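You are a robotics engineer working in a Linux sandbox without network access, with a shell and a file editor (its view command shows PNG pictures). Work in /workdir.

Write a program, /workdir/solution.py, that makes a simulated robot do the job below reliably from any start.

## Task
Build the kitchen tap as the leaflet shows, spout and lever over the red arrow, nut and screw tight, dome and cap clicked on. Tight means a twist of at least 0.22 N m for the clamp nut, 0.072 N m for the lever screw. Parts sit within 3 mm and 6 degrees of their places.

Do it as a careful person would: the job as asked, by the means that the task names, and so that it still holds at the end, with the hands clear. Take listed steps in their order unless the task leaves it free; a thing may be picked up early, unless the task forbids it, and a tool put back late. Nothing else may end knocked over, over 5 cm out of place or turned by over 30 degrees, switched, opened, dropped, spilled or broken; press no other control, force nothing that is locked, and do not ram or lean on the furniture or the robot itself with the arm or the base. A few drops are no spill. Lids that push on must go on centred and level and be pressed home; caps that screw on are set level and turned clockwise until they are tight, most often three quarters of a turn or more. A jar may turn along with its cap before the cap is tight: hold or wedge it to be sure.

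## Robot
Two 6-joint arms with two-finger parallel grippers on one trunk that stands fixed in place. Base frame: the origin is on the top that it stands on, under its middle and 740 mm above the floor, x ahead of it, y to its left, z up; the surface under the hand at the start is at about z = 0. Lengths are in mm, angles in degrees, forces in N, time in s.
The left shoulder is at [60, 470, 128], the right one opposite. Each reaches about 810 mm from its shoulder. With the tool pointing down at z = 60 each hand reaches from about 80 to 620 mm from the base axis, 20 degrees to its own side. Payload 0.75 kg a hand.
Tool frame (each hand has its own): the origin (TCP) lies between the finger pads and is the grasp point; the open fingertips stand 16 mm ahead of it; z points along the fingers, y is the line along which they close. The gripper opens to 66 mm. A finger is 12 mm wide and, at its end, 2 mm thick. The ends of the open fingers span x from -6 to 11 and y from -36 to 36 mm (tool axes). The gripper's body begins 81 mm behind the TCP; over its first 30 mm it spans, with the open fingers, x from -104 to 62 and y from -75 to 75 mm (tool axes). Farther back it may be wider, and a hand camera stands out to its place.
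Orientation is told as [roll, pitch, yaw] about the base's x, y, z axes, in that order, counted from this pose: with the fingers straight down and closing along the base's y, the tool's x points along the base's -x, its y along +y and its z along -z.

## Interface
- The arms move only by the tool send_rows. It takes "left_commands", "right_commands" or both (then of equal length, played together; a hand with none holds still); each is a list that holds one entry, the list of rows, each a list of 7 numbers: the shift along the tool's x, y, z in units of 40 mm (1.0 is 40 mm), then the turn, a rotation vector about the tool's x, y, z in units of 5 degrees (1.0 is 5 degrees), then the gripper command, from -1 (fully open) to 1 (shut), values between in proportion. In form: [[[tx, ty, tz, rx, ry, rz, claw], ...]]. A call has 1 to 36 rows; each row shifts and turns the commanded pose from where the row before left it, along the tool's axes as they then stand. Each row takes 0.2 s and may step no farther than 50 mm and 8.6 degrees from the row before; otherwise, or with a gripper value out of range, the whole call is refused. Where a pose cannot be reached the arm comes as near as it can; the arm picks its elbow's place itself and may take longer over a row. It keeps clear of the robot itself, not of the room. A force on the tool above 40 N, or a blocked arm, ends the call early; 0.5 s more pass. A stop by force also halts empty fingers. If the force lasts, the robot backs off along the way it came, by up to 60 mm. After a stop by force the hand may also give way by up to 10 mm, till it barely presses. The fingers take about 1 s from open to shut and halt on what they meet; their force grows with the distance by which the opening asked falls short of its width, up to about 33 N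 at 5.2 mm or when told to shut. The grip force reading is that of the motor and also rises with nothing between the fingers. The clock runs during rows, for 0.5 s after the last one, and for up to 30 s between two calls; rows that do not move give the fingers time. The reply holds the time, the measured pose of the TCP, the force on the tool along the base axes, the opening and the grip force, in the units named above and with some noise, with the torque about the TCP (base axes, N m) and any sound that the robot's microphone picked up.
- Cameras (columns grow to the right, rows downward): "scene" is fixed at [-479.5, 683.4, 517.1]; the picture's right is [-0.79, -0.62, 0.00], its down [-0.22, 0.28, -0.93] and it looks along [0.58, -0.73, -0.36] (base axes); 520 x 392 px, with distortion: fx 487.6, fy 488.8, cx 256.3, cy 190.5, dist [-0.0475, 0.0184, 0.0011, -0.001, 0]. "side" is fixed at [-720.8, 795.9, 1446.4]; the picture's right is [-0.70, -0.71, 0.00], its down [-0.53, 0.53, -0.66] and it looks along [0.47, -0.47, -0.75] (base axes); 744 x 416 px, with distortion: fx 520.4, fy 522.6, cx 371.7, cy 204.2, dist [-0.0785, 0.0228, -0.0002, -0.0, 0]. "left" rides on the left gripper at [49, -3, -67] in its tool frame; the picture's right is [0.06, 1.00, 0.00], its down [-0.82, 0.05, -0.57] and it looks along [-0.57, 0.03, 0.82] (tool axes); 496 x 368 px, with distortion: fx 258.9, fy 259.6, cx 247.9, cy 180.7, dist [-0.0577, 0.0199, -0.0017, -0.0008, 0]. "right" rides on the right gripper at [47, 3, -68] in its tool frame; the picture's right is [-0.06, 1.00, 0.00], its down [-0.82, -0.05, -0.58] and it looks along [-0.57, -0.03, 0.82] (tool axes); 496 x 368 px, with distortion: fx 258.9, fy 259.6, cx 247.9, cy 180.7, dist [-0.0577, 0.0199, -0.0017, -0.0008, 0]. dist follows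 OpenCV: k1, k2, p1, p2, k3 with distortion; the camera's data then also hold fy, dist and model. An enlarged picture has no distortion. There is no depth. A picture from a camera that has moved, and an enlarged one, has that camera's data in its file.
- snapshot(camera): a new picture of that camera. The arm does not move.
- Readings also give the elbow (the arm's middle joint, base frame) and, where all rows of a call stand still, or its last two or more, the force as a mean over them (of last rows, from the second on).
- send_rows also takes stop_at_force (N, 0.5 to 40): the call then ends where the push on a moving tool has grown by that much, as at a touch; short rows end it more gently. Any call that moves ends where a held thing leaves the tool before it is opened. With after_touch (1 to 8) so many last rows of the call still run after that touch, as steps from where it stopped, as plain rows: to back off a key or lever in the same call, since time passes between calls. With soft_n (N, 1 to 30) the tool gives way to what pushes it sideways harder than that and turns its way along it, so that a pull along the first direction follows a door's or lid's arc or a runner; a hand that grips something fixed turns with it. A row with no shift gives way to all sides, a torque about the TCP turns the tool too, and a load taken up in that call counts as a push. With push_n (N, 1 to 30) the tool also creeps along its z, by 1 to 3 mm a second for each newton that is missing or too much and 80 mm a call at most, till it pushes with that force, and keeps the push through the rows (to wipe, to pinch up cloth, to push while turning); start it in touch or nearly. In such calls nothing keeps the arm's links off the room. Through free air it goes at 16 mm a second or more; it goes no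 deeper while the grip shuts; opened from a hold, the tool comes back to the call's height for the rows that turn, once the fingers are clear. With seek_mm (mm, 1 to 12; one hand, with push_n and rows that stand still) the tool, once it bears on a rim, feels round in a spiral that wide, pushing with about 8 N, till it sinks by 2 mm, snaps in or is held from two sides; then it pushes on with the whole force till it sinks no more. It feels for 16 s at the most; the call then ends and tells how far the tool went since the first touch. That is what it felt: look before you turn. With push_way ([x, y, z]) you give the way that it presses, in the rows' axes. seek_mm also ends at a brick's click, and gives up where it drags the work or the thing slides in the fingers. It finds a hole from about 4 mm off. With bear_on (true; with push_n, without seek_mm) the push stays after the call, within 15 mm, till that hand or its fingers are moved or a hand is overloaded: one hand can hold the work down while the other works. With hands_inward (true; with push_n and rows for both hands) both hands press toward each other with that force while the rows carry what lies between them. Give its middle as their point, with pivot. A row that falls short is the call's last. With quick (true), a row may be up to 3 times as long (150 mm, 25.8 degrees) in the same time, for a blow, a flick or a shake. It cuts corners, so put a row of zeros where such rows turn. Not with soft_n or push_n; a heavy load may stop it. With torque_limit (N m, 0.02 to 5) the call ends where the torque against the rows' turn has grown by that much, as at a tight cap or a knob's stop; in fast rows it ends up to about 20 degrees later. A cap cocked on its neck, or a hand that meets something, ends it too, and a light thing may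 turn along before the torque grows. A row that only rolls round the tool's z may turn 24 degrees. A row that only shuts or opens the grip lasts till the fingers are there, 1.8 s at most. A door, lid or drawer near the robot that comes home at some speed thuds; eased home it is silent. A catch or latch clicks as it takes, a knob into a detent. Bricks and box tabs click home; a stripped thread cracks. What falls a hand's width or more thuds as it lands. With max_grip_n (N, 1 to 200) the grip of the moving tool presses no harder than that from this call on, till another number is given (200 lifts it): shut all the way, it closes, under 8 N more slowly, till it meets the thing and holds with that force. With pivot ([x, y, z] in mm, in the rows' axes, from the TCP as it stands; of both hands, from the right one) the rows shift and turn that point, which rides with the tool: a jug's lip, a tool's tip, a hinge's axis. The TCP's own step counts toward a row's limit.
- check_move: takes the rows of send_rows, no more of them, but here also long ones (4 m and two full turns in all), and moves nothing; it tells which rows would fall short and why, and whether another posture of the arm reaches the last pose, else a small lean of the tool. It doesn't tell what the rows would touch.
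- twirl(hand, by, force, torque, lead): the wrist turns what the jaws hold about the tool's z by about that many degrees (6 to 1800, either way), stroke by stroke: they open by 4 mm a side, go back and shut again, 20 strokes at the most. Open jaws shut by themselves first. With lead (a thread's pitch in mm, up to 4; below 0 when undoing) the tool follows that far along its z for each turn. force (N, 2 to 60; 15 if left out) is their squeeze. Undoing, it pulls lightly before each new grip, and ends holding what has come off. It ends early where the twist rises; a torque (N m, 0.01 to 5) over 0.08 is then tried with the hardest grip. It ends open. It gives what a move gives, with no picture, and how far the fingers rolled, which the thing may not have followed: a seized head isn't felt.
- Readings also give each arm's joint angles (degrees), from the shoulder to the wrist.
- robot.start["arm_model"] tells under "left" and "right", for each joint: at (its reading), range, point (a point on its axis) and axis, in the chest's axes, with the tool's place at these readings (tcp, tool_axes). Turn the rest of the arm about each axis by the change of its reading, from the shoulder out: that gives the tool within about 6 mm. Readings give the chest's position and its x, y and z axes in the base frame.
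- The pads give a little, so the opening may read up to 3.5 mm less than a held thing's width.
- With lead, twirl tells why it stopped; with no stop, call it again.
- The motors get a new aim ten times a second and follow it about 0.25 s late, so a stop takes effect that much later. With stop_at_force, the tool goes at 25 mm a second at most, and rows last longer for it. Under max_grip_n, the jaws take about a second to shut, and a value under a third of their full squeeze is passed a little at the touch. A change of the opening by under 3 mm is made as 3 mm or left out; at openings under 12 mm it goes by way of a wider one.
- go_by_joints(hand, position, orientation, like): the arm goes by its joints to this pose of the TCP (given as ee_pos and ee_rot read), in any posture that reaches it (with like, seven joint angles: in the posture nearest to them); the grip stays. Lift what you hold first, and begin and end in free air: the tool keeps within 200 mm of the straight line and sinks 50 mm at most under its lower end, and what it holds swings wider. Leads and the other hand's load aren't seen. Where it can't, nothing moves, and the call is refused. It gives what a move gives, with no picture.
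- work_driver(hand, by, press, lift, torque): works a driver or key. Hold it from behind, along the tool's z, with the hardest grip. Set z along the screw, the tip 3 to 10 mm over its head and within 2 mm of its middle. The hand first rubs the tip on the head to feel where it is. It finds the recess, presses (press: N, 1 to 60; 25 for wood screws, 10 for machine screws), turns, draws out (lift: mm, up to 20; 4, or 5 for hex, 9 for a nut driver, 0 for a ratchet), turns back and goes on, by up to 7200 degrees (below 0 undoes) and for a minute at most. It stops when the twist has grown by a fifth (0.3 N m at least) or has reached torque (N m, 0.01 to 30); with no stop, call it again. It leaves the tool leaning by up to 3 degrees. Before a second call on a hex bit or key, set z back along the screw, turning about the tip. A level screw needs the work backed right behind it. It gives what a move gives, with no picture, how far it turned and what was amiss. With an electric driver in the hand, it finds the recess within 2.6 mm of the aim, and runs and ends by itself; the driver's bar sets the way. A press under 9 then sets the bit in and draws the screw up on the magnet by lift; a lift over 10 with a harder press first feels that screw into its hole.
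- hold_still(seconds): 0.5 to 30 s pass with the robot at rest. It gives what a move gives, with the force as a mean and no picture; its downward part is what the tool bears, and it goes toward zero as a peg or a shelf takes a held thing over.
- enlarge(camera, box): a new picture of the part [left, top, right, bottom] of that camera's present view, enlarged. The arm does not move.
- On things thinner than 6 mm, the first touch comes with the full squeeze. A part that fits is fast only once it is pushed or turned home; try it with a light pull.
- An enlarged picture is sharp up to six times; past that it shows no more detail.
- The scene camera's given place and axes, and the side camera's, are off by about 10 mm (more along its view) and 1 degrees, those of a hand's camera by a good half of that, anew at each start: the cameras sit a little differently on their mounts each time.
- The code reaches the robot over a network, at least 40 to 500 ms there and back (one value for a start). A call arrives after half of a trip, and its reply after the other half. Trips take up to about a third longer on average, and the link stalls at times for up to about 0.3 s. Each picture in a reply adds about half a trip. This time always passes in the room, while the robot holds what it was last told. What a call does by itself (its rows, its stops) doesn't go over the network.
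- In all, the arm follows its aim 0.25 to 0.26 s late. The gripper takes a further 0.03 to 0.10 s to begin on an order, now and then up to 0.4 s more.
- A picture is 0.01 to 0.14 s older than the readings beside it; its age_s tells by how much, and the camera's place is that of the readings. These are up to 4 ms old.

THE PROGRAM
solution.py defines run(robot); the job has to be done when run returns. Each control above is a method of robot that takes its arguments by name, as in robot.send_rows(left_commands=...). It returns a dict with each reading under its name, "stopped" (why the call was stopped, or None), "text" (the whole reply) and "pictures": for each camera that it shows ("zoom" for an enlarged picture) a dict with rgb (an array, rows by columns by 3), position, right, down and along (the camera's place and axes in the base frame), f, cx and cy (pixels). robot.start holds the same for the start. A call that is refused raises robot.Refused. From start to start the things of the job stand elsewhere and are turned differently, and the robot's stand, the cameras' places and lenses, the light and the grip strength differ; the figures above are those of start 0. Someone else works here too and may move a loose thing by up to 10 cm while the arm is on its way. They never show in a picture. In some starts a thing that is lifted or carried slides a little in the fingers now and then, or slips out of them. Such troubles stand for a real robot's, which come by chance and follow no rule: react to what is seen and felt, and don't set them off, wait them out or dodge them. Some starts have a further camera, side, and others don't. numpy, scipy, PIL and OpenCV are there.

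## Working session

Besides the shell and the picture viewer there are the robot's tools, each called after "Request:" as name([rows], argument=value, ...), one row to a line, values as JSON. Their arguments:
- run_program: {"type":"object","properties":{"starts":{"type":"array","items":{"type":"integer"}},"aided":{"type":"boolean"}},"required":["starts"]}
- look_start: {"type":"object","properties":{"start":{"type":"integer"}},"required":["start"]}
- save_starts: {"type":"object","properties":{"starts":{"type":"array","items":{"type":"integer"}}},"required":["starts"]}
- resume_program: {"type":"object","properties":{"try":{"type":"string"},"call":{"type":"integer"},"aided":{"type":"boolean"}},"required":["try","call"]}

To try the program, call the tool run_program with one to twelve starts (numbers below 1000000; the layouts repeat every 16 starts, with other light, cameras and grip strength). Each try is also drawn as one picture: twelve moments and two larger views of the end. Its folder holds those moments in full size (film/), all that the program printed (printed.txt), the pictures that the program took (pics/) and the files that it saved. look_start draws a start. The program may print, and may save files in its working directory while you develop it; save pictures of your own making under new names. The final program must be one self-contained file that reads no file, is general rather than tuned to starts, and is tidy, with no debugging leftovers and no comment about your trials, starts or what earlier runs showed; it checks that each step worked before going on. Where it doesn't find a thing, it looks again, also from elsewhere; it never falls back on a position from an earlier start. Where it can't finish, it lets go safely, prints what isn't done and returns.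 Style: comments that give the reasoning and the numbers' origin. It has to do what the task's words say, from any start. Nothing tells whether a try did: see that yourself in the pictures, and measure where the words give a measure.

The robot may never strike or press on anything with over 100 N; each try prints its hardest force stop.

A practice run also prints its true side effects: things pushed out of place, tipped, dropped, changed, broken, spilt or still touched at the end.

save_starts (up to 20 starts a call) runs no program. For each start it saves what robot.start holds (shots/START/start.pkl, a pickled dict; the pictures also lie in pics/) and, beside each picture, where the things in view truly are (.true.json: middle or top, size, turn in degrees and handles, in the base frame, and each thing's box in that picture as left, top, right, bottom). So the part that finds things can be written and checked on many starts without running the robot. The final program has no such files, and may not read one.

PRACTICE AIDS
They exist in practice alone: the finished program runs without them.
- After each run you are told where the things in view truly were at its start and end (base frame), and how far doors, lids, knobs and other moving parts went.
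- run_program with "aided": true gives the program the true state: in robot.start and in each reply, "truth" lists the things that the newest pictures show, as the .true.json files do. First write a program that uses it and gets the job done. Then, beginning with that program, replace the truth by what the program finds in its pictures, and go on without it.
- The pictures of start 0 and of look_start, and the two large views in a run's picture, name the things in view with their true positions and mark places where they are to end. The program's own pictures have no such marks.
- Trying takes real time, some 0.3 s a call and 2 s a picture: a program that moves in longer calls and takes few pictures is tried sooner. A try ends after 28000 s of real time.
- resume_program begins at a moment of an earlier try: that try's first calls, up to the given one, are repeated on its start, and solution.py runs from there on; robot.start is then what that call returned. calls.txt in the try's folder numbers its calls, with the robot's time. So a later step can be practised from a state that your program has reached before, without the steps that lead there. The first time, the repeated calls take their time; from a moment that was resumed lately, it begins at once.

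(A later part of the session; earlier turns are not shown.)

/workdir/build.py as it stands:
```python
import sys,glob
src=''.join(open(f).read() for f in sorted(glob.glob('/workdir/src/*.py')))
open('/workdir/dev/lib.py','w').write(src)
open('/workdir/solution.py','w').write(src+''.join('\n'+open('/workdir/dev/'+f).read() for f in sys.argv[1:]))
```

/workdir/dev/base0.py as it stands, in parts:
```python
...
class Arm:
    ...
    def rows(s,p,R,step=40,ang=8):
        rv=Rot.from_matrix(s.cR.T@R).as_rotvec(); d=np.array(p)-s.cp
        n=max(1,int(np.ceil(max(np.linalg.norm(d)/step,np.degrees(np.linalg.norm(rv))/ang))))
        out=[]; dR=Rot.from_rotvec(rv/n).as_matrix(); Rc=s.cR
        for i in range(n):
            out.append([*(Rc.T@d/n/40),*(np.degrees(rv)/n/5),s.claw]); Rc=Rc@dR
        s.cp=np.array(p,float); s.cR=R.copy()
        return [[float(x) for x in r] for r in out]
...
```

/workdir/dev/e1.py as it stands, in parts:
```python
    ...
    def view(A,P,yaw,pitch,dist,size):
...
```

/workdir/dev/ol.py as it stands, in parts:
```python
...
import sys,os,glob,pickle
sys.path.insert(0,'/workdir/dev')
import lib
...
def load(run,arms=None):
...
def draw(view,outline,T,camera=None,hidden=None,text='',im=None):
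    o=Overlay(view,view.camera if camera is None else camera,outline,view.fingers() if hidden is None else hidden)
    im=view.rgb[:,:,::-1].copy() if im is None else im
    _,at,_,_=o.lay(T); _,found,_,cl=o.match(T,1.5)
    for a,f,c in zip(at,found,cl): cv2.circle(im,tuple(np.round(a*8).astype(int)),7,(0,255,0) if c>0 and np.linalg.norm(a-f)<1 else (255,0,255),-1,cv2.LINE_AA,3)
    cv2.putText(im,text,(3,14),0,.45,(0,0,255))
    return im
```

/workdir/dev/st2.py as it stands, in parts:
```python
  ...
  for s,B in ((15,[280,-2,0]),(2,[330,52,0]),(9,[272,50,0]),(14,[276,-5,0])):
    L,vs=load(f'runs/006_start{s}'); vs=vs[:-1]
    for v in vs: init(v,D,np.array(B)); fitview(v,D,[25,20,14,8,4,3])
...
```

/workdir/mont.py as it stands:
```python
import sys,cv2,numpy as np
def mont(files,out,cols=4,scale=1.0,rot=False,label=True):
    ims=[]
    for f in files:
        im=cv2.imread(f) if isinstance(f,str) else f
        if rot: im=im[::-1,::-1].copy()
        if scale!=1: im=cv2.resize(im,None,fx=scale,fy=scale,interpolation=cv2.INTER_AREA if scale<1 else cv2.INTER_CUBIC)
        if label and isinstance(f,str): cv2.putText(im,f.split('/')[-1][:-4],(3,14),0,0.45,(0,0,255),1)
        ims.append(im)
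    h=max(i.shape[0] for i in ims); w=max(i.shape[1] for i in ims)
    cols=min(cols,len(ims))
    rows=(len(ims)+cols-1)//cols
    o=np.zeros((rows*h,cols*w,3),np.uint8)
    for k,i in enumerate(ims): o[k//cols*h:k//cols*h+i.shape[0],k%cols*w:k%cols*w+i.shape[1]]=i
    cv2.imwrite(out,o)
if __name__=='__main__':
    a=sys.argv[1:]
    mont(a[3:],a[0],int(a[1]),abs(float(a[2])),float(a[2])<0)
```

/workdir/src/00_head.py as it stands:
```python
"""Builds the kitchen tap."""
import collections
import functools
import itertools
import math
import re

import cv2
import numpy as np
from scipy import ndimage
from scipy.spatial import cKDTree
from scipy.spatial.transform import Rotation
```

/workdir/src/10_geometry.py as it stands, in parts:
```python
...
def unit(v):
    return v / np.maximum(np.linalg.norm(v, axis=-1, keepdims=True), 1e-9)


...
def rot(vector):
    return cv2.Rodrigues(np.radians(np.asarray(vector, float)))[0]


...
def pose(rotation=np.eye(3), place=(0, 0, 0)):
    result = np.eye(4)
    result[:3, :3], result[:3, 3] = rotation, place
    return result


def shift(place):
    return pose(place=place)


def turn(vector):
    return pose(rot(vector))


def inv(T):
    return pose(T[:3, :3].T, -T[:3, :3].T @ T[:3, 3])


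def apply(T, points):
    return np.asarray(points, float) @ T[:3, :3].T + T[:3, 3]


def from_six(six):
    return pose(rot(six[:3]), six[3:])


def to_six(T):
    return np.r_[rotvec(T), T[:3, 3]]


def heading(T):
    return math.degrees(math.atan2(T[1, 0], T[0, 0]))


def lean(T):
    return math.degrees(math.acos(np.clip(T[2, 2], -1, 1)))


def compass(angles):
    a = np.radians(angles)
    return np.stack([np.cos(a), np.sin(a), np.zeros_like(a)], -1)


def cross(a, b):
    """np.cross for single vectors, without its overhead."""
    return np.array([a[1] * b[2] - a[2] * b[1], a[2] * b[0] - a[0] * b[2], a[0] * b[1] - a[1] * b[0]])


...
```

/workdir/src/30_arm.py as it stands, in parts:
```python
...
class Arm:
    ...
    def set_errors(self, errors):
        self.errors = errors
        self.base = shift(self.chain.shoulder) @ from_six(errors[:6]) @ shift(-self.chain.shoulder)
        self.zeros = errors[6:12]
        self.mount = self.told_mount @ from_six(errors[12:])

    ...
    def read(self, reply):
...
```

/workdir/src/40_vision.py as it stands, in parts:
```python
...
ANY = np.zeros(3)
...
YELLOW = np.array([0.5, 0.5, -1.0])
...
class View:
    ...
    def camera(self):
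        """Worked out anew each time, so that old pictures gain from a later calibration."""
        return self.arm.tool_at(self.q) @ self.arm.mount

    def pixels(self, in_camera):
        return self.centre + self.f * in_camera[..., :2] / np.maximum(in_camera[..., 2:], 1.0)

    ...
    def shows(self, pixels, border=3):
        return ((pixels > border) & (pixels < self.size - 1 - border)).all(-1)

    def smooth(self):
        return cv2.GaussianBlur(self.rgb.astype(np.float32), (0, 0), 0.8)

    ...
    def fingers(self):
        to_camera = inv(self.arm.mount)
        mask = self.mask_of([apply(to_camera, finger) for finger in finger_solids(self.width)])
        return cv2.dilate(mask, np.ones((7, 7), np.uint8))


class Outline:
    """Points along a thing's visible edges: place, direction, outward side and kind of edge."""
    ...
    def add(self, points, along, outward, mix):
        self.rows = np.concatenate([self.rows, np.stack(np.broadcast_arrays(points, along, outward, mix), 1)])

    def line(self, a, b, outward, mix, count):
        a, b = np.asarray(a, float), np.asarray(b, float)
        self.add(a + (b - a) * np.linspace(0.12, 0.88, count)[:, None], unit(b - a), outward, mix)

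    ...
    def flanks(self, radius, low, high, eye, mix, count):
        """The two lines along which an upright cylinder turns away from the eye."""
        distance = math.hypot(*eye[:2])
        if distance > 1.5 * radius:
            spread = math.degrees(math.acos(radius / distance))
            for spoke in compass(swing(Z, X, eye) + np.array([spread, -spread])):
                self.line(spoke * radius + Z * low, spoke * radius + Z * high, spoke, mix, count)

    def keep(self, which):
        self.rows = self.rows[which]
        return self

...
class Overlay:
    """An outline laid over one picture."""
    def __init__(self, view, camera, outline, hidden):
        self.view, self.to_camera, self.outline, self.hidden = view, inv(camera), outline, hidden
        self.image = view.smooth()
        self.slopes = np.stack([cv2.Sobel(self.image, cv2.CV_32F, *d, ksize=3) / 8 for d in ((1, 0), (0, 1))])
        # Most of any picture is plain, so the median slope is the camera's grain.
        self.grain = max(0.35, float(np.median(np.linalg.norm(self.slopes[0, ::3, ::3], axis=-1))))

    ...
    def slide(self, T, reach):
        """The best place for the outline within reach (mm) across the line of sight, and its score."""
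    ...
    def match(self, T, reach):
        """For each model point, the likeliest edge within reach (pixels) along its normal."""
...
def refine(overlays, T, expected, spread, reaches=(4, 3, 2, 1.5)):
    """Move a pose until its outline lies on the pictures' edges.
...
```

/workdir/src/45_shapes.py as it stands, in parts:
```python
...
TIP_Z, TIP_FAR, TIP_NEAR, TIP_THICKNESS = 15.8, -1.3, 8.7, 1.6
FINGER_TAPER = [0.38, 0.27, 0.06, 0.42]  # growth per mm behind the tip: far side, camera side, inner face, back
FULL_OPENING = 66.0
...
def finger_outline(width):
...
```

View /workdir/v/m.png

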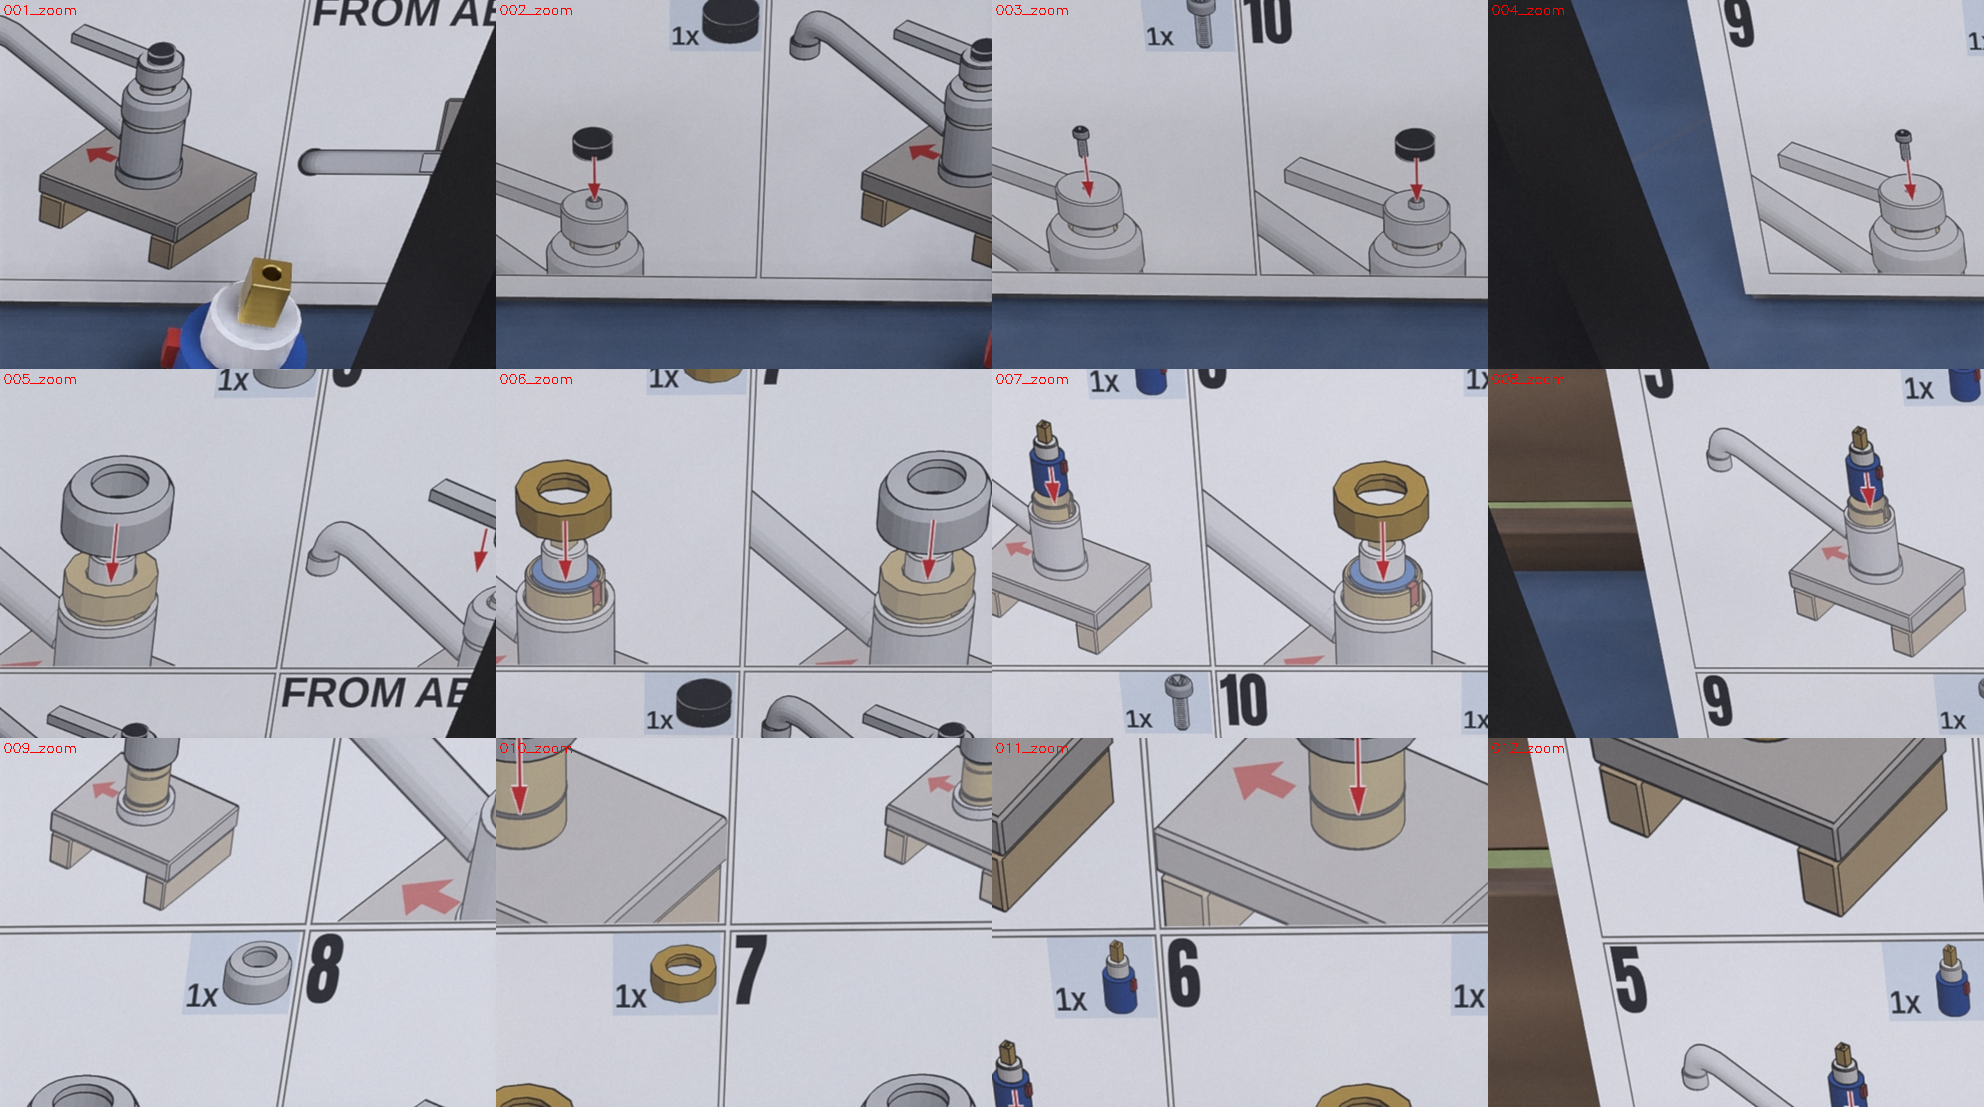

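```bash
cd /workdir && cat > /tmp/f.py <<'EOF'
import sys; sys.path.insert(0,"/workdir/dev")
from ol import *
from scipy.optimize import least_squares
# joint fit of finger tapers
items=[]
for s in (15,9):
    L,arms,vs=load(f'runs/006_start{s}')
    E,_=pickle.load(open(f'/tmp/cal{s}.pkl','rb'))
    for k in E: arms[k].set_errors(E[k])
    if s==15:
        _,_,v5=load('runs/005_start15',arms); vs=v5[-4:-1]+vs
    n={'left':0,'right':0}
    for v in vs:
        if v.shows(v.pixels(apply(inv(v.arm.mount),finger_outline(v.width).points))).all() and n[v.arm.side]<8:
            n[v.arm.side]+=1; items.append(((s,v.arm.side),v))
keys=sorted({k for k,_ in items}); print(len(items),[round(v.width,1) for _,v in items])
def setp(p):
    lib.TIP_FAR,lib.TIP_NEAR,lib.TIP_THICKNESS=p[:3]; lib.FINGER_TAPER[:]=p[3:7]
p0=np.r_[-1.3,8.7,1.6,0.38,0.27,0.06,0.42,np.zeros(3*len(keys))]; p=p0.copy()
sp=np.r_[3,3,3,.2,.2,.05,.2,np.full(3*len(keys),.3)]
for reach in (8,5,3,2,2):
    setp(p); M=[]
    for k,v in items:
        o=Overlay(v,np.eye(4),lambda e:finger_outline(v.width),np.zeros(v.rgb.shape[:2])); i=7+3*keys.index(k)
        m=o.match(inv(v.arm.mount)@shift(p[i:i+3]),reach)
        if len(m[0])==84: M.append((i,v,m))
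    def res(p):
        setp(p); return np.concatenate([m[3]*((v.pixels(apply(inv(v.arm.mount)@shift(p[i:i+3]),finger_outline(v.width).points))-m[1])*m[2]).sum(1) for i,v,m in M]+[(p-p0)/sp])
    r=least_squares(res,p,loss='soft_l1',f_scale=.5); p=r.x; print(reach,np.round(p,3).tolist(),np.median(abs(r.fun)))
EOF
export OMP_NUM_THREADS=1; python3 /tmp/f.py; python3 mont.py v/m.png 4 1 $(ls runs/005_start15/pics/*zoom.png | tail -8)
```

```text
20 [42.9, 20.0, 66.0, 66.0, 66.0, 66.0, 66.0, 66.0, 66.0, 66.0, 65.9, 65.9, 65.9, 65.9, 65.9, 65.9, 65.9, 65.9, 65.9, 65.9]
8 [-1.46, 7.559, 7.207, 0.4, 0.189, 0.121, 0.496, -0.08, -0.2, 0.868, -0.46, -0.182, 0.731, 0.061, 0.003, 0.694, 0.645, -0.02, 0.831] 0.3472994357459891
5 [-1.452, 6.992, 7.656, 0.356, 0.188, 0.099, 0.481, -0.069, -0.234, 0.877, -0.214, -0.288, 0.416, 0.027, 0.018, 0.656, 0.686, 0.011, 0.799] 0.3043724318451729
3 [-1.409, 7.917, 4.241, 0.363, 0.184, 0.101, 0.497, -0.051, -0.23, 0.929, -0.048, -0.289, 0.599, -0.063, 0.02, 0.618, 0.506, 0.011, 0.699] 0.3085402612489862
2 [-1.423, 7.847, 4.584, 0.374, 0.191, 0.106, 0.459, -0.052, -0.226, 0.909, -0.119, -0.245, 0.751, -0.009, 0.002, 0.614, 0.493, -0.002, 0.731] 0.34127176612569915
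2 [-1.446, 7.835, 4.625, 0.375, 0.192, 0.108, 0.459, -0.053, -0.229, 0.897, -0.13, -0.242, 0.755, -0.004, 0.004, 0.614, 0.493, -0.006, 0.733] 0.34911493019001694
```

View /workdir/v/m.png

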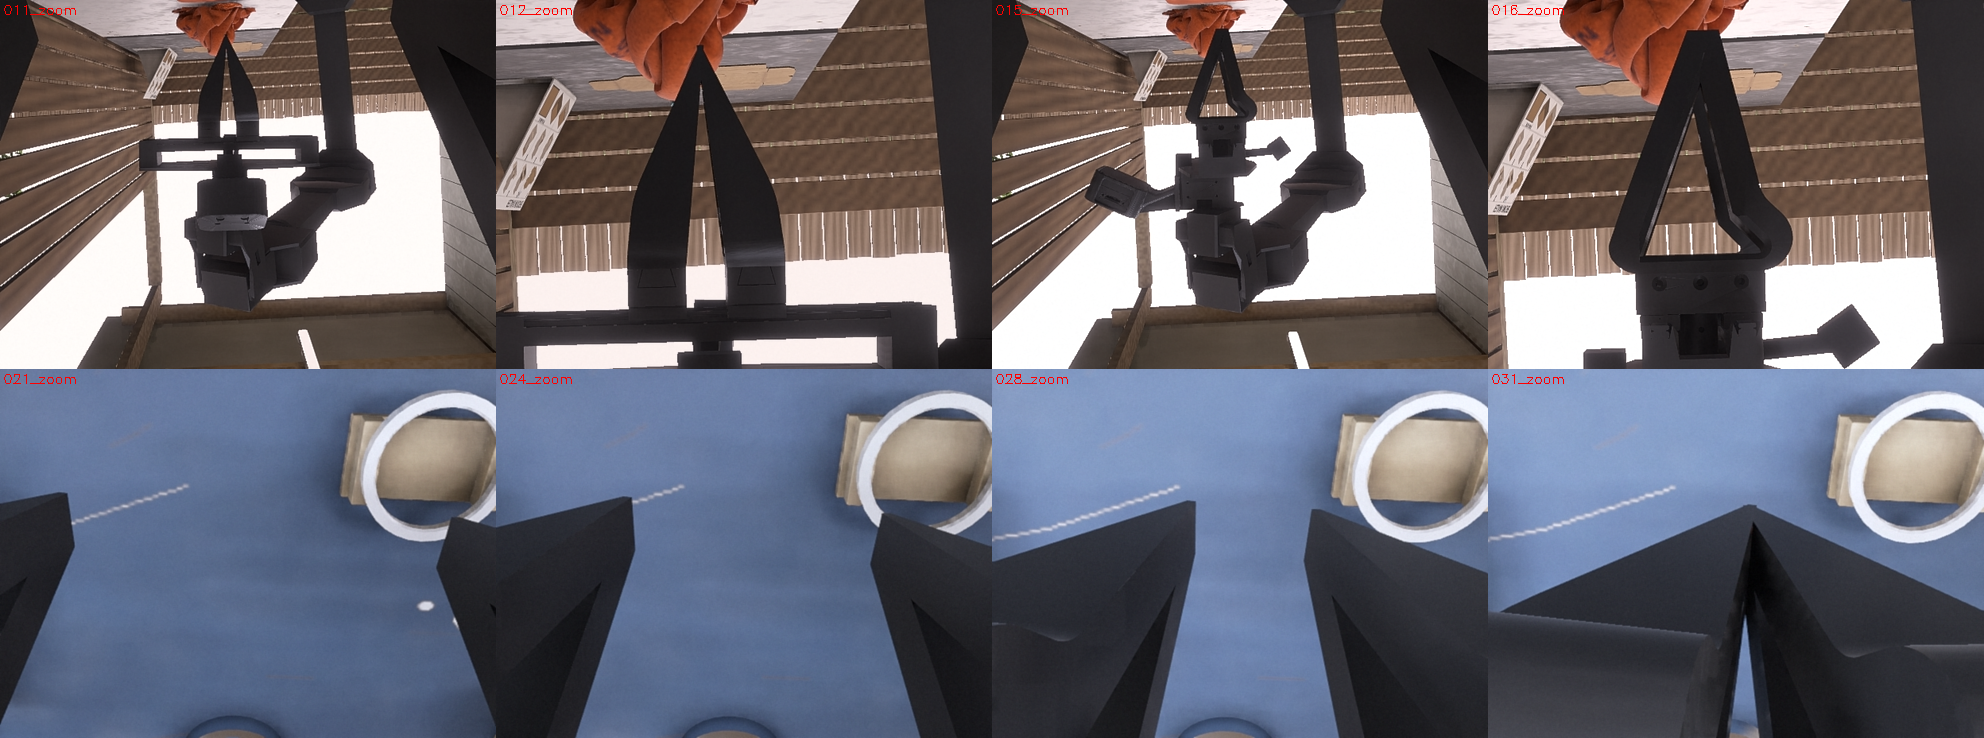

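```bash
cd /workdir && export OMP_NUM_THREADS=1; sed -i 's/sp=np.r_\[3,3,3,/sp=np.r_[.01,.01,.01,/' /tmp/f.py; python3 /tmp/f.py | tail -1
cat > src/46_parts.py <<'EOF'


# ---------------------------------------------------------------- the parts

class Prism:
    """A piece of a part, upright in its own frame: round (a radius) or flat-sided (corners).

    edges names those that show well. A chrome wall mirrors the bench, so its foot does not.
    """

    def __init__(self, section, low, high, edges, mix=ANY, hole=False, frame=np.eye(4)):
        self.low, self.high, self.edges, self.mix, self.hole, self.frame = low, high, edges, mix, hole, frame
        self.radius = section if np.isscalar(section) else None
        self.corners = compass(np.arange(0, 360, 15)) * section if self.radius else section
        sides = np.roll(self.corners, -1, 0) - self.corners
        self.normals = unit(np.cross(sides, Z))
        if self.radius:
            angles = np.linspace(0, 360, 20 + 4 * int(section / 3), endpoint=False)
            self.rim = compass(angles) * section, compass(angles + 90), compass(angles)
        else:
            counts = np.clip(np.linalg.norm(sides, axis=1) / 3, 4, 20).astype(int)
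            which, part = np.array([(k, (i + 0.5) / n) for k, n in enumerate(counts) for i in range(n)]).T
            which = which.astype(int)
            self.rim = self.corners[which] + sides[which] * part[:, None], unit(sides)[which], self.normals[which]

    @property
    def hull(self):
        return apply(self.frame, np.vstack([self.corners + Z * self.low, self.corners + Z * self.high]))

    def holds(self, points):
        """Which points are inside; a skin of 0.15 mm keeps an edge from hiding itself."""
        local, skin = apply(inv(self.frame), points), -0.15 if self.hole else 0.15
        inside = (local[:, 2] > self.low + skin) & (local[:, 2] < self.high - skin)
        if self.radius:
            inside &= local[:, 0] ** 2 + local[:, 1] ** 2 < (self.radius - skin) ** 2
        else:
            inside[inside] = (local[inside] @ self.normals.T < (self.corners * self.normals).sum(1) - skin).all(1)
        return inside

    def outline(self, eye):
        eye, outline = apply(inv(self.frame), eye), Outline()
        points, along, outward = self.rim
        for name, height, facing in (("top", self.high, eye[2] > self.high), ("foot", self.low, eye[2] < self.low)):
            if name in self.edges:
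                side = -outward if self.hole else outward
                between_faces = (((eye - points) * side).sum(1) > 0) == facing
                outline.add(points + Z * height, along, side, np.where(between_faces[:, None], ANY, self.mix))
        if "sides" in self.edges:
            count = int(np.clip((self.high - self.low) / 2.5, 4, 24))
            if self.radius:
                outline.flanks(self.radius, self.low, self.high, eye, self.mix, count)
            else:
                facing = ((eye - self.corners) * self.normals).sum(1) > 0
                for corner in self.corners[facing != np.roll(facing, 1)]:
                    outline.line(corner + Z * self.low, corner + Z * self.high, corner - self.corners.mean(0),
                                 self.mix, count)
        outline.rows[:, :3] = outline.rows[:, :3] @ self.frame[:3, :3].T
        outline.rows[:, 0] += self.frame[:3, 3]
        return outline


def box(back, front, side):
    return np.array([(front, side, 0), (back, side, 0), (back, -side, 0), (front, -side, 0)], float)


def twelve_sided(radius):
    return compass(np.arange(15, 360, 30)) * radius


SIGHT_STEPS = np.r_[0.6, np.arange(1.5, 30, 1.5), np.arange(30, 120, 3)]


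class Part:
    """A part in the frame it has on the tap: the origin under its hub, x along the arrow."""

    def __init__(self, name, *pieces):
        self.name, self.pieces = name, pieces
        self.solids = [piece.hull for piece in pieces if not piece.hole]

    def holds(self, points):
        inside = np.zeros(len(points), bool)
        for piece in self.pieces:
            inside[piece.holds(points)] = not piece.hole
        return inside

    def hides(self, points, eye):
        sight = points[:, None] + unit(eye - points)[:, None] * SIGHT_STEPS[:, None]
        return self.holds(sight.reshape(-1, 3)).reshape(sight.shape[:2]).any(1)

    def outline(self, eye):
        outline = Outline()
        outline.rows = np.concatenate([piece.outline(eye).rows for piece in self.pieces if piece.edges])
        return outline.keep(~self.hides(outline.points, eye))
EOF
cat > dev/dims.py <<'EOF'
"""fit part dimensions"""
from ol import *
from scipy.optimize import least_squares
def truth_pose(t,centre):
    return pose(rot(Z*t['turn']),t['middle'] if 'middle' in t else t['top'])@shift(-np.array(centre,float))
def fitdims(make,p0,sp,items,reaches=(8,5,3,2,2),verbose=True):
    """items: list of (views, T, spread)"""
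    p0=np.array(p0,float); n=len(p0)
    x0=np.r_[p0,np.zeros(6*len(items))]; x=x0.copy(); S=np.r_[np.broadcast_to(sp,n),np.concatenate([i[2] for i in items])]
    for reach in reaches:
        part=make(*x[:n]); M=[]
        for k,(vs,T,_) in enumerate(items):
            Tk=T@from_six(x[n+6*k:n+6*k+6])
            for v in vs:
                cam=getattr(v,'cam',None); cam=v.camera if cam is None else cam
                o=Overlay(v,cam,part.outline,v.fingers()); pts,found,nr,cl=o.match(Tk,reach); eye=apply(inv(Tk),cam[:3,3])
                allp=np.concatenate([p.outline(eye).points for p in part.pieces if p.edges]); idx=cKDTree(allp).query(pts)[1]
                M.append((k,v,inv(cam),eye,allp,idx,found,nr,cl))
        def res(x):
            part=make(*x[:n]); o=[]
            for k,v,C,eye,allp,idx,found,nr,cl in M:
                a=np.concatenate([p.outline(eye).points for p in part.pieces if p.edges])
                pts=a[idx] if len(a)==len(allp) else a[cKDTree(a).query(allp[idx])[1]]
                o.append(cl*((v.pixels(apply(C@items[k][1]@from_six(x[n+6*k:n+6*k+6]),pts))-found)*nr).sum(1))
            return np.concatenate(o+[(x-x0)/S])
        r=least_squares(res,x,loss='cauchy',f_scale=.3*reach,max_nfev=8,diff_step=None); x=r.x
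    part=make(*x[:n]); ims=[]; Ts=[]
    for k,(vs,T,_) in enumerate(items):
        Tk=T@from_six(x[n+6*k:n+6*k+6]); Ts.append(Tk)
        ims+=[draw(v,part.outline,Tk,getattr(v,'cam',None)) for v in vs]
    if verbose: print(part.name,x[:n],'dpose',x[n:],'med',np.median(abs(r.fun)).round(2))
    return x[:n],Ts,ims
EOF
python3 - <<'EOF'
import json; print(json.load(open('/workdir/shots/15/pics/000_side.true.json')))
EOF
```

```text
2 [-1.301, 8.701, 1.6, 0.377, 0.108, 0.104, 0.781, -0.116, -0.228, 0.908, -0.058, -0.245, 0.677, -0.084, 0.005, 0.622, 0.381, -0.004, 0.691] 0.31928568408953895
{'time_s': 0.0, 'things': [{'name': 'base ring', 'centre': [379.0, 204.0, 5.0], 'size': [54.0, 54.0, 10.0], 'yaw': 154.0, 'tilt': 0, 'foot_top_z': [0.0, 10.0], 'box': [430, 180, 445, 194]}, {'name': 'tap spout', 'centre': [63.0, 210.0, 28.0], 'size': [216.0, 50.0, 85.0], 'yaw': -124.0, 'tilt': 14, 'foot_top_z': [-39.0, 95.0], 'box': [340, 137, 395, 157]}, {'name': 'slip ring', 'centre': [215.0, 270.0, 15.0], 'size': [50.0, 50.0, 5.0], 'yaw': -90.0, 'tilt': 0, 'foot_top_z': [12.0, 17.0], 'box': [404, 149, 418, 160]}, {'name': 'tap cartridge', 'centre': [476.0, -57.0, 33.0], 'size': [38.0, 35.0, 66.0], 'yaw': 79.0, 'tilt': 0, 'foot_top_z': [0.0, 66.0], 'box': [413, 237, 424, 254]}, {'name': 'tap lever', 'centre': [452.0, -377.0, 7.0], 'size': [103.0, 37.0, 18.0], 'yaw': 178.0, 'tilt': 6, 'foot_top_z': [-7.0, 22.0], 'box': [338, 301, 367, 327]}, {'name': 'clamp nut', 'centre': [377.0, -58.0, 7.0], 'size': [47.0, 47.0, 14.0], 'yaw': -143.0, 'tilt': 0, 'foot_top_z': [0.0, 14.0], 'box': [387, 226, 402, 241]}, {'name': 'dome cover', 'centre': [184.0, -150.0, 12.0], 'size': [54.0, 54.0, 25.0], 'yaw': -42.0, 'tilt': 0, 'foot_top_z': [0.0, 25.0], 'box': [324, 214, 341, 231]}, {'name': 'lever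 screw', 'centre': [345.0, -210.0, 3.0], 'size': [9.0, 9.0, 18.0], 'yaw': -63.0, 'tilt': 80, 'foot_top_z': [-4.0, 11.0]}, {'name': 'lever cap', 'centre': [218.0, -428.0, 5.0], 'size': [22.0, 22.0, 10.0], 'yaw': -45.0, 'tilt': 0, 'foot_top_z': [0.0, 11.0], 'box': [280, 281, 288, 289]}, {'name': 'cross screwdriver', 'centre': [409.0, -235.0, 106.0], 'size': [204.0, 34.0, 31.0], 'yaw': 92.0, 'tilt': 88, 'foot_top_z': [4.0, 209.0], 'handles': [[409.0, -237.0, 163.0]], 'box': [364, 236, 375, 267]}, {'name': 'leaflet', 'centre': [611.0, 25.0, 133.0], 'size': [420.0, 193.0, 265.0], 'yaw': -90.0, 'tilt': 0, 'foot_top_z': [0.0, 265.0], 'box': [406, 188, 496, 289]}]}
```

```bash
cd /workdir && export OMP_NUM_THREADS=1; sed -i 's/sp=np.r_\[.01,.01,.01,.2,.2,.05,.2/sp=np.r_[.01,1,.01,.2,.2,.05,.0001/' /tmp/f.py; python3 /tmp/f.py | tail -1
python3 build.py; sed -i "s/t\['turn'\]/t['yaw']/; s/t\['middle'\] if 'middle' in t else t\['top'\]/t['centre']/" dev/dims.py
cat > /tmp/d.py <<'EOF'
import sys; sys.path.insert(0,"/workdir/dev")
from dims import *
import json
L,arms,vs=load('runs/004_start15'); E,stand=pickle.load(open('/tmp/cal15.pkl','rb'))
for k in E: arms[k].set_errors(E[k])
V={int(os.path.basename(v.file)[:3]):v for v in vs}
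tr={t['name']:t for t in json.load(open('shots/15/pics/000_side.true.json'))['things']}
P=Prism; flat=[.3,.3,20,8,8,1]; ims=[]
def go(make,p,sp,views,T,spread=flat,reach=10):
    v=V[views[0]]; T,s=Overlay(v,v.camera,make(*p).outline,v.fingers()).slide(T,reach)
    p,Ts,im=fitdims(make,p,sp,[([V[k] for k in views],T,spread)]); ims.extend(im); print('   ',to_six(Ts[0]))
go(lambda a,b,h:Part('base',P(a,0,h,'top'),P(b,0,h,'top',hole=True)),[27,21.7,10],1,[7,13],truth_pose(tr['base ring'],[0,0,5]))
go(lambda a,b,h:Part('slip',P(a,0,h,'top foot'),P(b,0,h,'top foot',hole=True)),[25,21,5],1,[19,25],truth_pose(tr['slip ring'],[0,0,2.5]))
go(lambda a,b,c,h,g:Part('dome',P(a,0,g,'top'),P(b,0,h,'top'),P(c,0,h,'top',hole=True)),[27,24,14,25,19],2,[56,62],truth_pose(tr['dome cover'],[0,0,12.5]))
go(lambda a,h:Part('cap',P(a,0,h,'top foot sides')),[11,10.5],1,[68,74],truth_pose(tr['lever cap'],[0,0,5]))
go(lambda a,b,h:Part('nut',P(twelve_sided(a),0,h,'top foot sides',YELLOW),P(twelve_sided(b),0,h,'top',hole=True)),[24,13,14],1,[80,86],truth_pose(tr['clamp nut'],[0,0,7]))
go(lambda a,b,h,x0,x1,w,z1:Part('lever',P(a,0,h,'top'),P(box(x0,x1,w),z1-8,z1,'top'),P(b,0,h,'top',hole=True)),[18,2.65,18,18,84,7,14],2,[92,98],pose(rot(Z*178)@rot(Y*6),tr['tap lever']['centre'])@shift([-33,0,-9]),[2,2,20,8,8,1])
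for y in (1,-1):
  go(lambda a,b,h,l:Part('screw',P(a,0,h,'top foot sides'),P(b,-l,0,'foot sides')),[4.3,2.1,4,14],1,[104],pose(rot(Z*(-63))@rot(Y*80*y),tr['lever screw']['centre'])@shift([0,0,5]),[20,3,1,8,8,8])
go(lambda a,h,b,g,s,t:Part('cart',P(a,0,h,'top foot sides'),P(b,0,g,'top sides'),P(box(-s,s,s),g,t,'top sides',YELLOW)),[17.5,38,11,50,4.5,66],2,[110],truth_pose(tr['tap cartridge'],[-1.5,0,33]))
mont(ims,'v/m.png')
EOF
python3 /tmp/d.py
```

```text
2 [-1.3, 8.857, 1.602, 0.381, 0.2, 0.11, 0.42, -0.155, -0.223, 0.917, -0.079, -0.244, 0.911, -0.103, -0.014, 0.672, 0.169, 0.008, 0.525] 0.3600375224199293
base [26.89 22.37  9.95] dpose [-1.66 -0.05  5.64  0.23 -0.19 -0.05] med 0.33
    [ -0.46  -2.3  159.63 378.32 210.87  -0.06]
slip [26.12 21.37  3.84] dpose [ 1.01  0.25  0.87 -0.26 -0.8   0.83] med 0.39
    [  0.99  -0.59 -89.13 210.81 271.69  13.42]
dome [28.05 24.74 14.42 23.96 16.82] dpose [ 0.3   0.47 -3.93 -0.4   0.56 -0.39] med 0.29
    [   0.46    0.34  -45.93  180.9  -148.98   -0.8 ]
cap [11.08 10.72] dpose [ 0.    0.01 -0.1   0.12 -0.34 -0.18] med 0.3
    [   0.01    0.01  -45.1   217.23 -427.48   -0.14]
nut [24.26 13.28 15.07] dpose [-0.03  0.02 -0.22  0.02 -0.23 -2.07] med 0.19
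    [   0.01    0.05 -143.22  373.58  -56.68   -1.95]
lever [17.63  0.08 17.65 17.21 82.63  6.96 14.14] dpose [ 2.64  0.28  0.05  0.63  0.55 -0.05] med 0.1
    [  -9.67    4.26  177.6   482.8  -378.41    1.41]
screw [ 4.14  1.97  3.48 14.22] dpose [ 2.03 -4.92 -0.01 -0.17 -0.31 -0.05] med 0.15
    [  42.6    66.17  -54.75  347.91 -218.03    4.63]
screw [ 4.51  2.2   3.21 14.66] dpose [ 0.47  0.95  0.    1.43 -0.5   0.67] med 0.33
    [ -42.78  -70.59  -51.98  342.49 -204.1     5.74]
cart [17.53 32.84 12.16 46.94  4.75 64.44] dpose [ 0.19 -0.01  2.77  1.33 -0.23 -0.03] med 0.11
    [  0.17   0.12  81.77 473.19 -55.09  -1.7 ]
```

View /workdir/v/m.png

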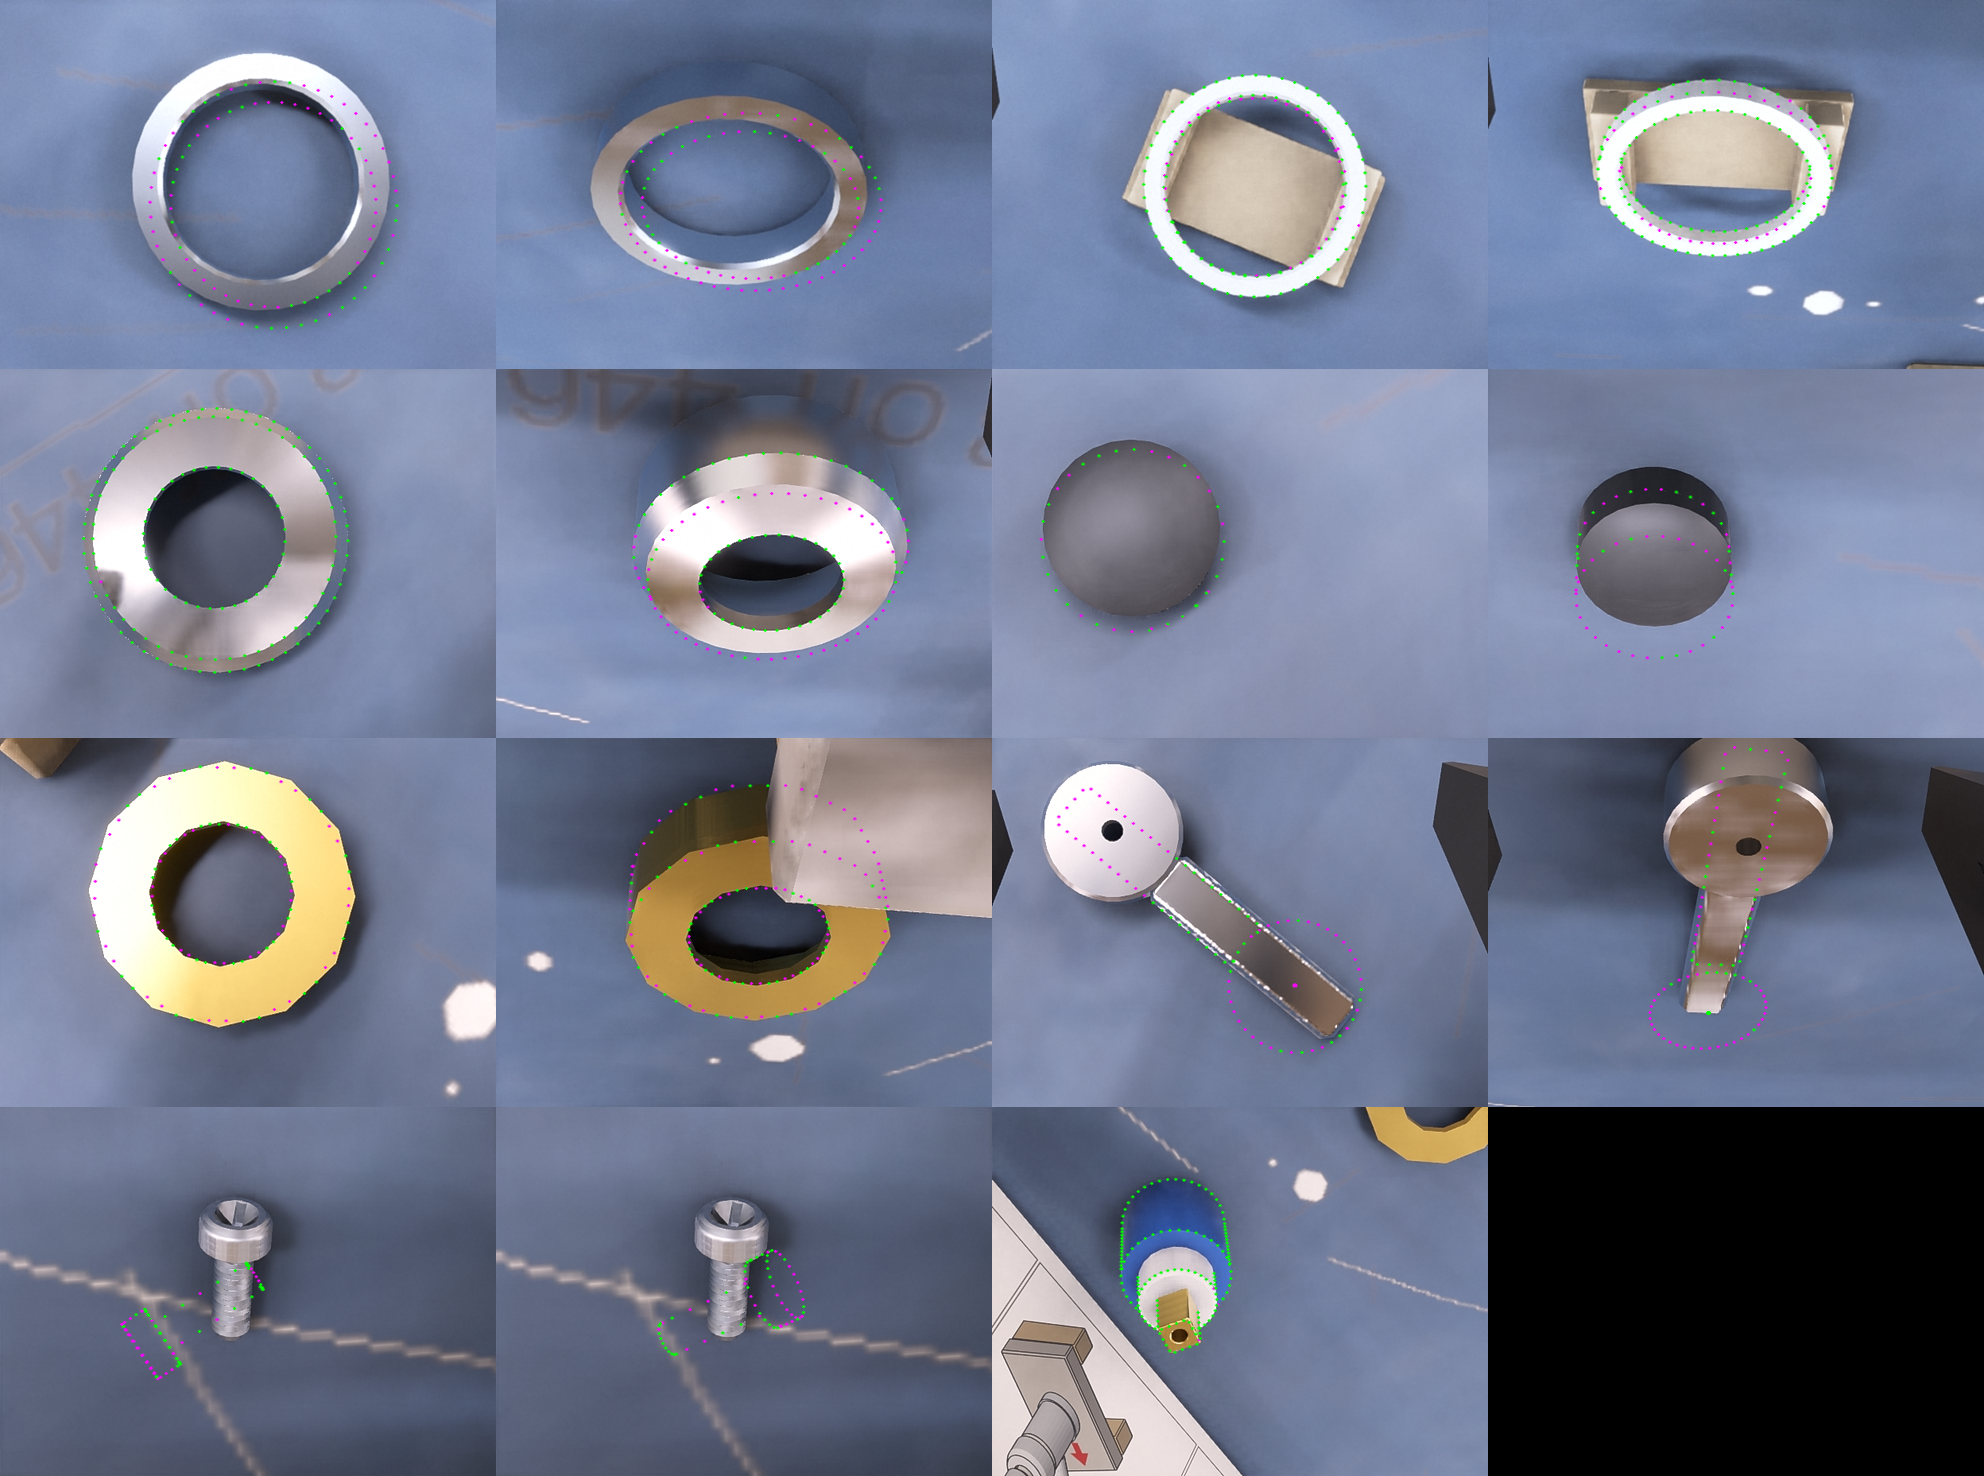

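```bash
cd /workdir && export OMP_NUM_THREADS=1; python3 - <<'EOF'
import re
p='src/40_vision.py'; s=open(p).read()
s=s.replace('''    def smooth(self):''','''    def reduced(self, point, scale):
        """The same view shrunk, if need be, till a pixel is so many mm at that point."""
        factor = np.linalg.norm(point - self.camera[:3, 3]) / (self.f * scale)
        if factor > 0.9:
            return self
        small = copy.copy(self)
        small.rgb = cv2.resize(self.rgb, None, fx=factor, fy=factor, interpolation=cv2.INTER_AREA)
        small.f, small.centre = self.f * factor, (self.centre + 0.5) * factor - 0.5
        small.size = np.array(small.rgb.shape[1::-1])
        return small

    def smooth(self):''')
s=s.replace("max(0.35, float","max(0.8, float")
open(p,'w').write(s)
p='src/00_head.py'; s=open(p).read(); s=s.replace("import functools","import copy\nimport functools"); open(p,'w').write(s)
p='src/45_shapes.py'; s=open(p).read(); s=s.replace("[0.38, 0.27, 0.06, 0.42]","[0.38, 0.2, 0.11, 0.42]"); open(p,'w').write(s)
EOF
cat >> src/46_parts.py <<'EOF'


def fit_part(view, part, guesses, reach, spread, detail=0.25):
    """The pose near any of the guesses at which the part's outline best matches the picture."""
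    coarse, fine = (Overlay(v, v.camera, part.outline, v.fingers())
                    for v in (view.reduced(guesses[0][:3, 3], detail * k) for k in (3, 1)))
    starts = sorted((coarse.slide(T, reach) for T in guesses), key=lambda start: -start[1])[:3]
    fits = [refine([fine], refine([coarse], T, T, spread, (3, 2)).pose, T, spread) for T, _ in starts]
    return max(fits, key=lambda fit: fit.count * fit.share)
EOF
python3 build.py
python3 - <<'EOF'
s=open('/tmp/d.py').read()
s=s.replace("v=V[views[0]]; T,s=Overlay(v,v.camera,make(*p).outline,v.fingers()).slide(T,reach)","Ts=[fit_part(V[k],make(*p),[shift(T[:3,3])@turn(Z*a)@shift(-T[:3,3])@T for a in range(0,360,10)],reach,spread,.1 if make(*p).name=='screw' else .25).pose for k in views]")
s=s.replace("[([V[k] for k in views],T,spread)]); ims.extend(im); print('   ',to_six(Ts[0]))","[([V[k]],T,spread) for k,T in zip(views,Ts)]); ims.extend(im); print('   ',[np.r_[T[:3,3],lean(T),heading(T)] for T in Ts])")
s=s.replace("flat=[.3,.3,20,8,8,1]","flat=[.3,.3,20,8,8,8]").replace("[27,21.7,10],1","[26.9,21.7,10],[.001,1,.001]").replace("[25,21,5],1","[24.9,21,5],[.001,1,1]").replace("[27,24,14,25,19],2","[26.9,24,14,25,19],[.001,2,2,.001,2]").replace("[11,10.5],1","[10.95,10.5],[.001,1]").replace("[24,13,14],1","[23.5,13,14],[.001,1,1]").replace("[18,2.65,18,18,84,7,14],2","[17.5,2.65,18,18,84,7,14],[.001,.2,.001,2,2,2,2]").replace("[2,2,20,8,8,1]","[2,2,20,8,8,8]").replace("for y in (1,-1)","for y in (1,)").replace("[17.5,38,11,50,4.5,66],2","[17.5,33,12,47,4.5,66],[.001,2,2,2,2,.001]").replace("[4.3,2.1,4,14],1","[4.3,2.1,4,14],[1,1,1,.001]")
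open('/tmp/d.py','w').write(s)
EOF
python3 /tmp/d.py
```

```text
base [26.9 20.5 10. ] dpose [-0.05 -0.02 -0.43 -0.62  0.35  3.39 -0.09 -0.01  0.09  4.56  0.79  5.51] med 0.16
    [array([375.02, 206.26,   7.07,   0.07, -96.44]), array([370.52, 205.87,   4.36,   0.09, 173.94])]
slip [24.9  20.4   3.61] dpose [ 0.02 -0.    0.51  0.14  0.28  2.14 -0.    3.82  6.98 -8.84 -0.47  9.72] med 0.38
    [array([211.26, 271.75,  21.55,   0.02, -69.59]), array([206.13, 271.53,  15.79,   4.14,   5.31])]
dome [26.9  24.   14.   25.   20.12] dpose [-1.06 -0.05  1.18  0.02 -0.47  0.59 -0.04 -0.17  0.51 -0.04 -0.82 -1.18] med 0.14
    [array([ 181.73, -148.99,    3.13,    1.09,  107.77]), array([ 176.16, -150.28,    0.6 ,    0.23,  110.68])]
cap [10.95  8.49] dpose [ 0.01 -0.    0.    0.01  0.04  3.01 -0.08  0.06 -0.02  3.14  0.87  5.37] med 0.19
    [array([ 217.16, -426.96,    9.66,    0.03,  -71.92]), array([ 214.62, -427.68,   -1.85,    0.09,  171.23])]
nut [23.5  12.83 13.39] dpose [-0.04 -0.06  0.06  0.02  0.03  0.82  0.01 -0.12 -0.19 -0.2   0.66  1.2 ] med 0.08
    [array([ 374.26,  -57.19,    7.56,    0.08, -127.87]), array([368.3 , -57.73,   4.79,   0.26,  82.25])]
lever [17.5   3.46 18.   17.29 81.79  7.04 11.75] dpose [ 0.03 -0.37  0.16  1.06 -0.22 -0.98  0.23 -0.83 -0.12 -2.26 -0.8  -2.63] med 0.01
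    [array([ 484.27, -376.38,   -5.01,    6.07,  177.85]), array([ 494.52, -375.39,   -9.66,    4.2 ,  178.05])]
screw [ 3.98  2.4   3.63 14.  ] dpose [-1.61 -5.43  0.   -7.94  1.42  5.51] med 0.33
    [array([ 336.41, -204.95,    3.94,   73.22,  158.11])]
cart [17.5  33.78 12.12 48.05  4.74 66.  ] dpose [-0.52  0.2  -6.91 -0.48 -0.93 -1.84] med 0.17
    [array([473.42, -54.68,  -2.56,   0.73, 172.12])]
```

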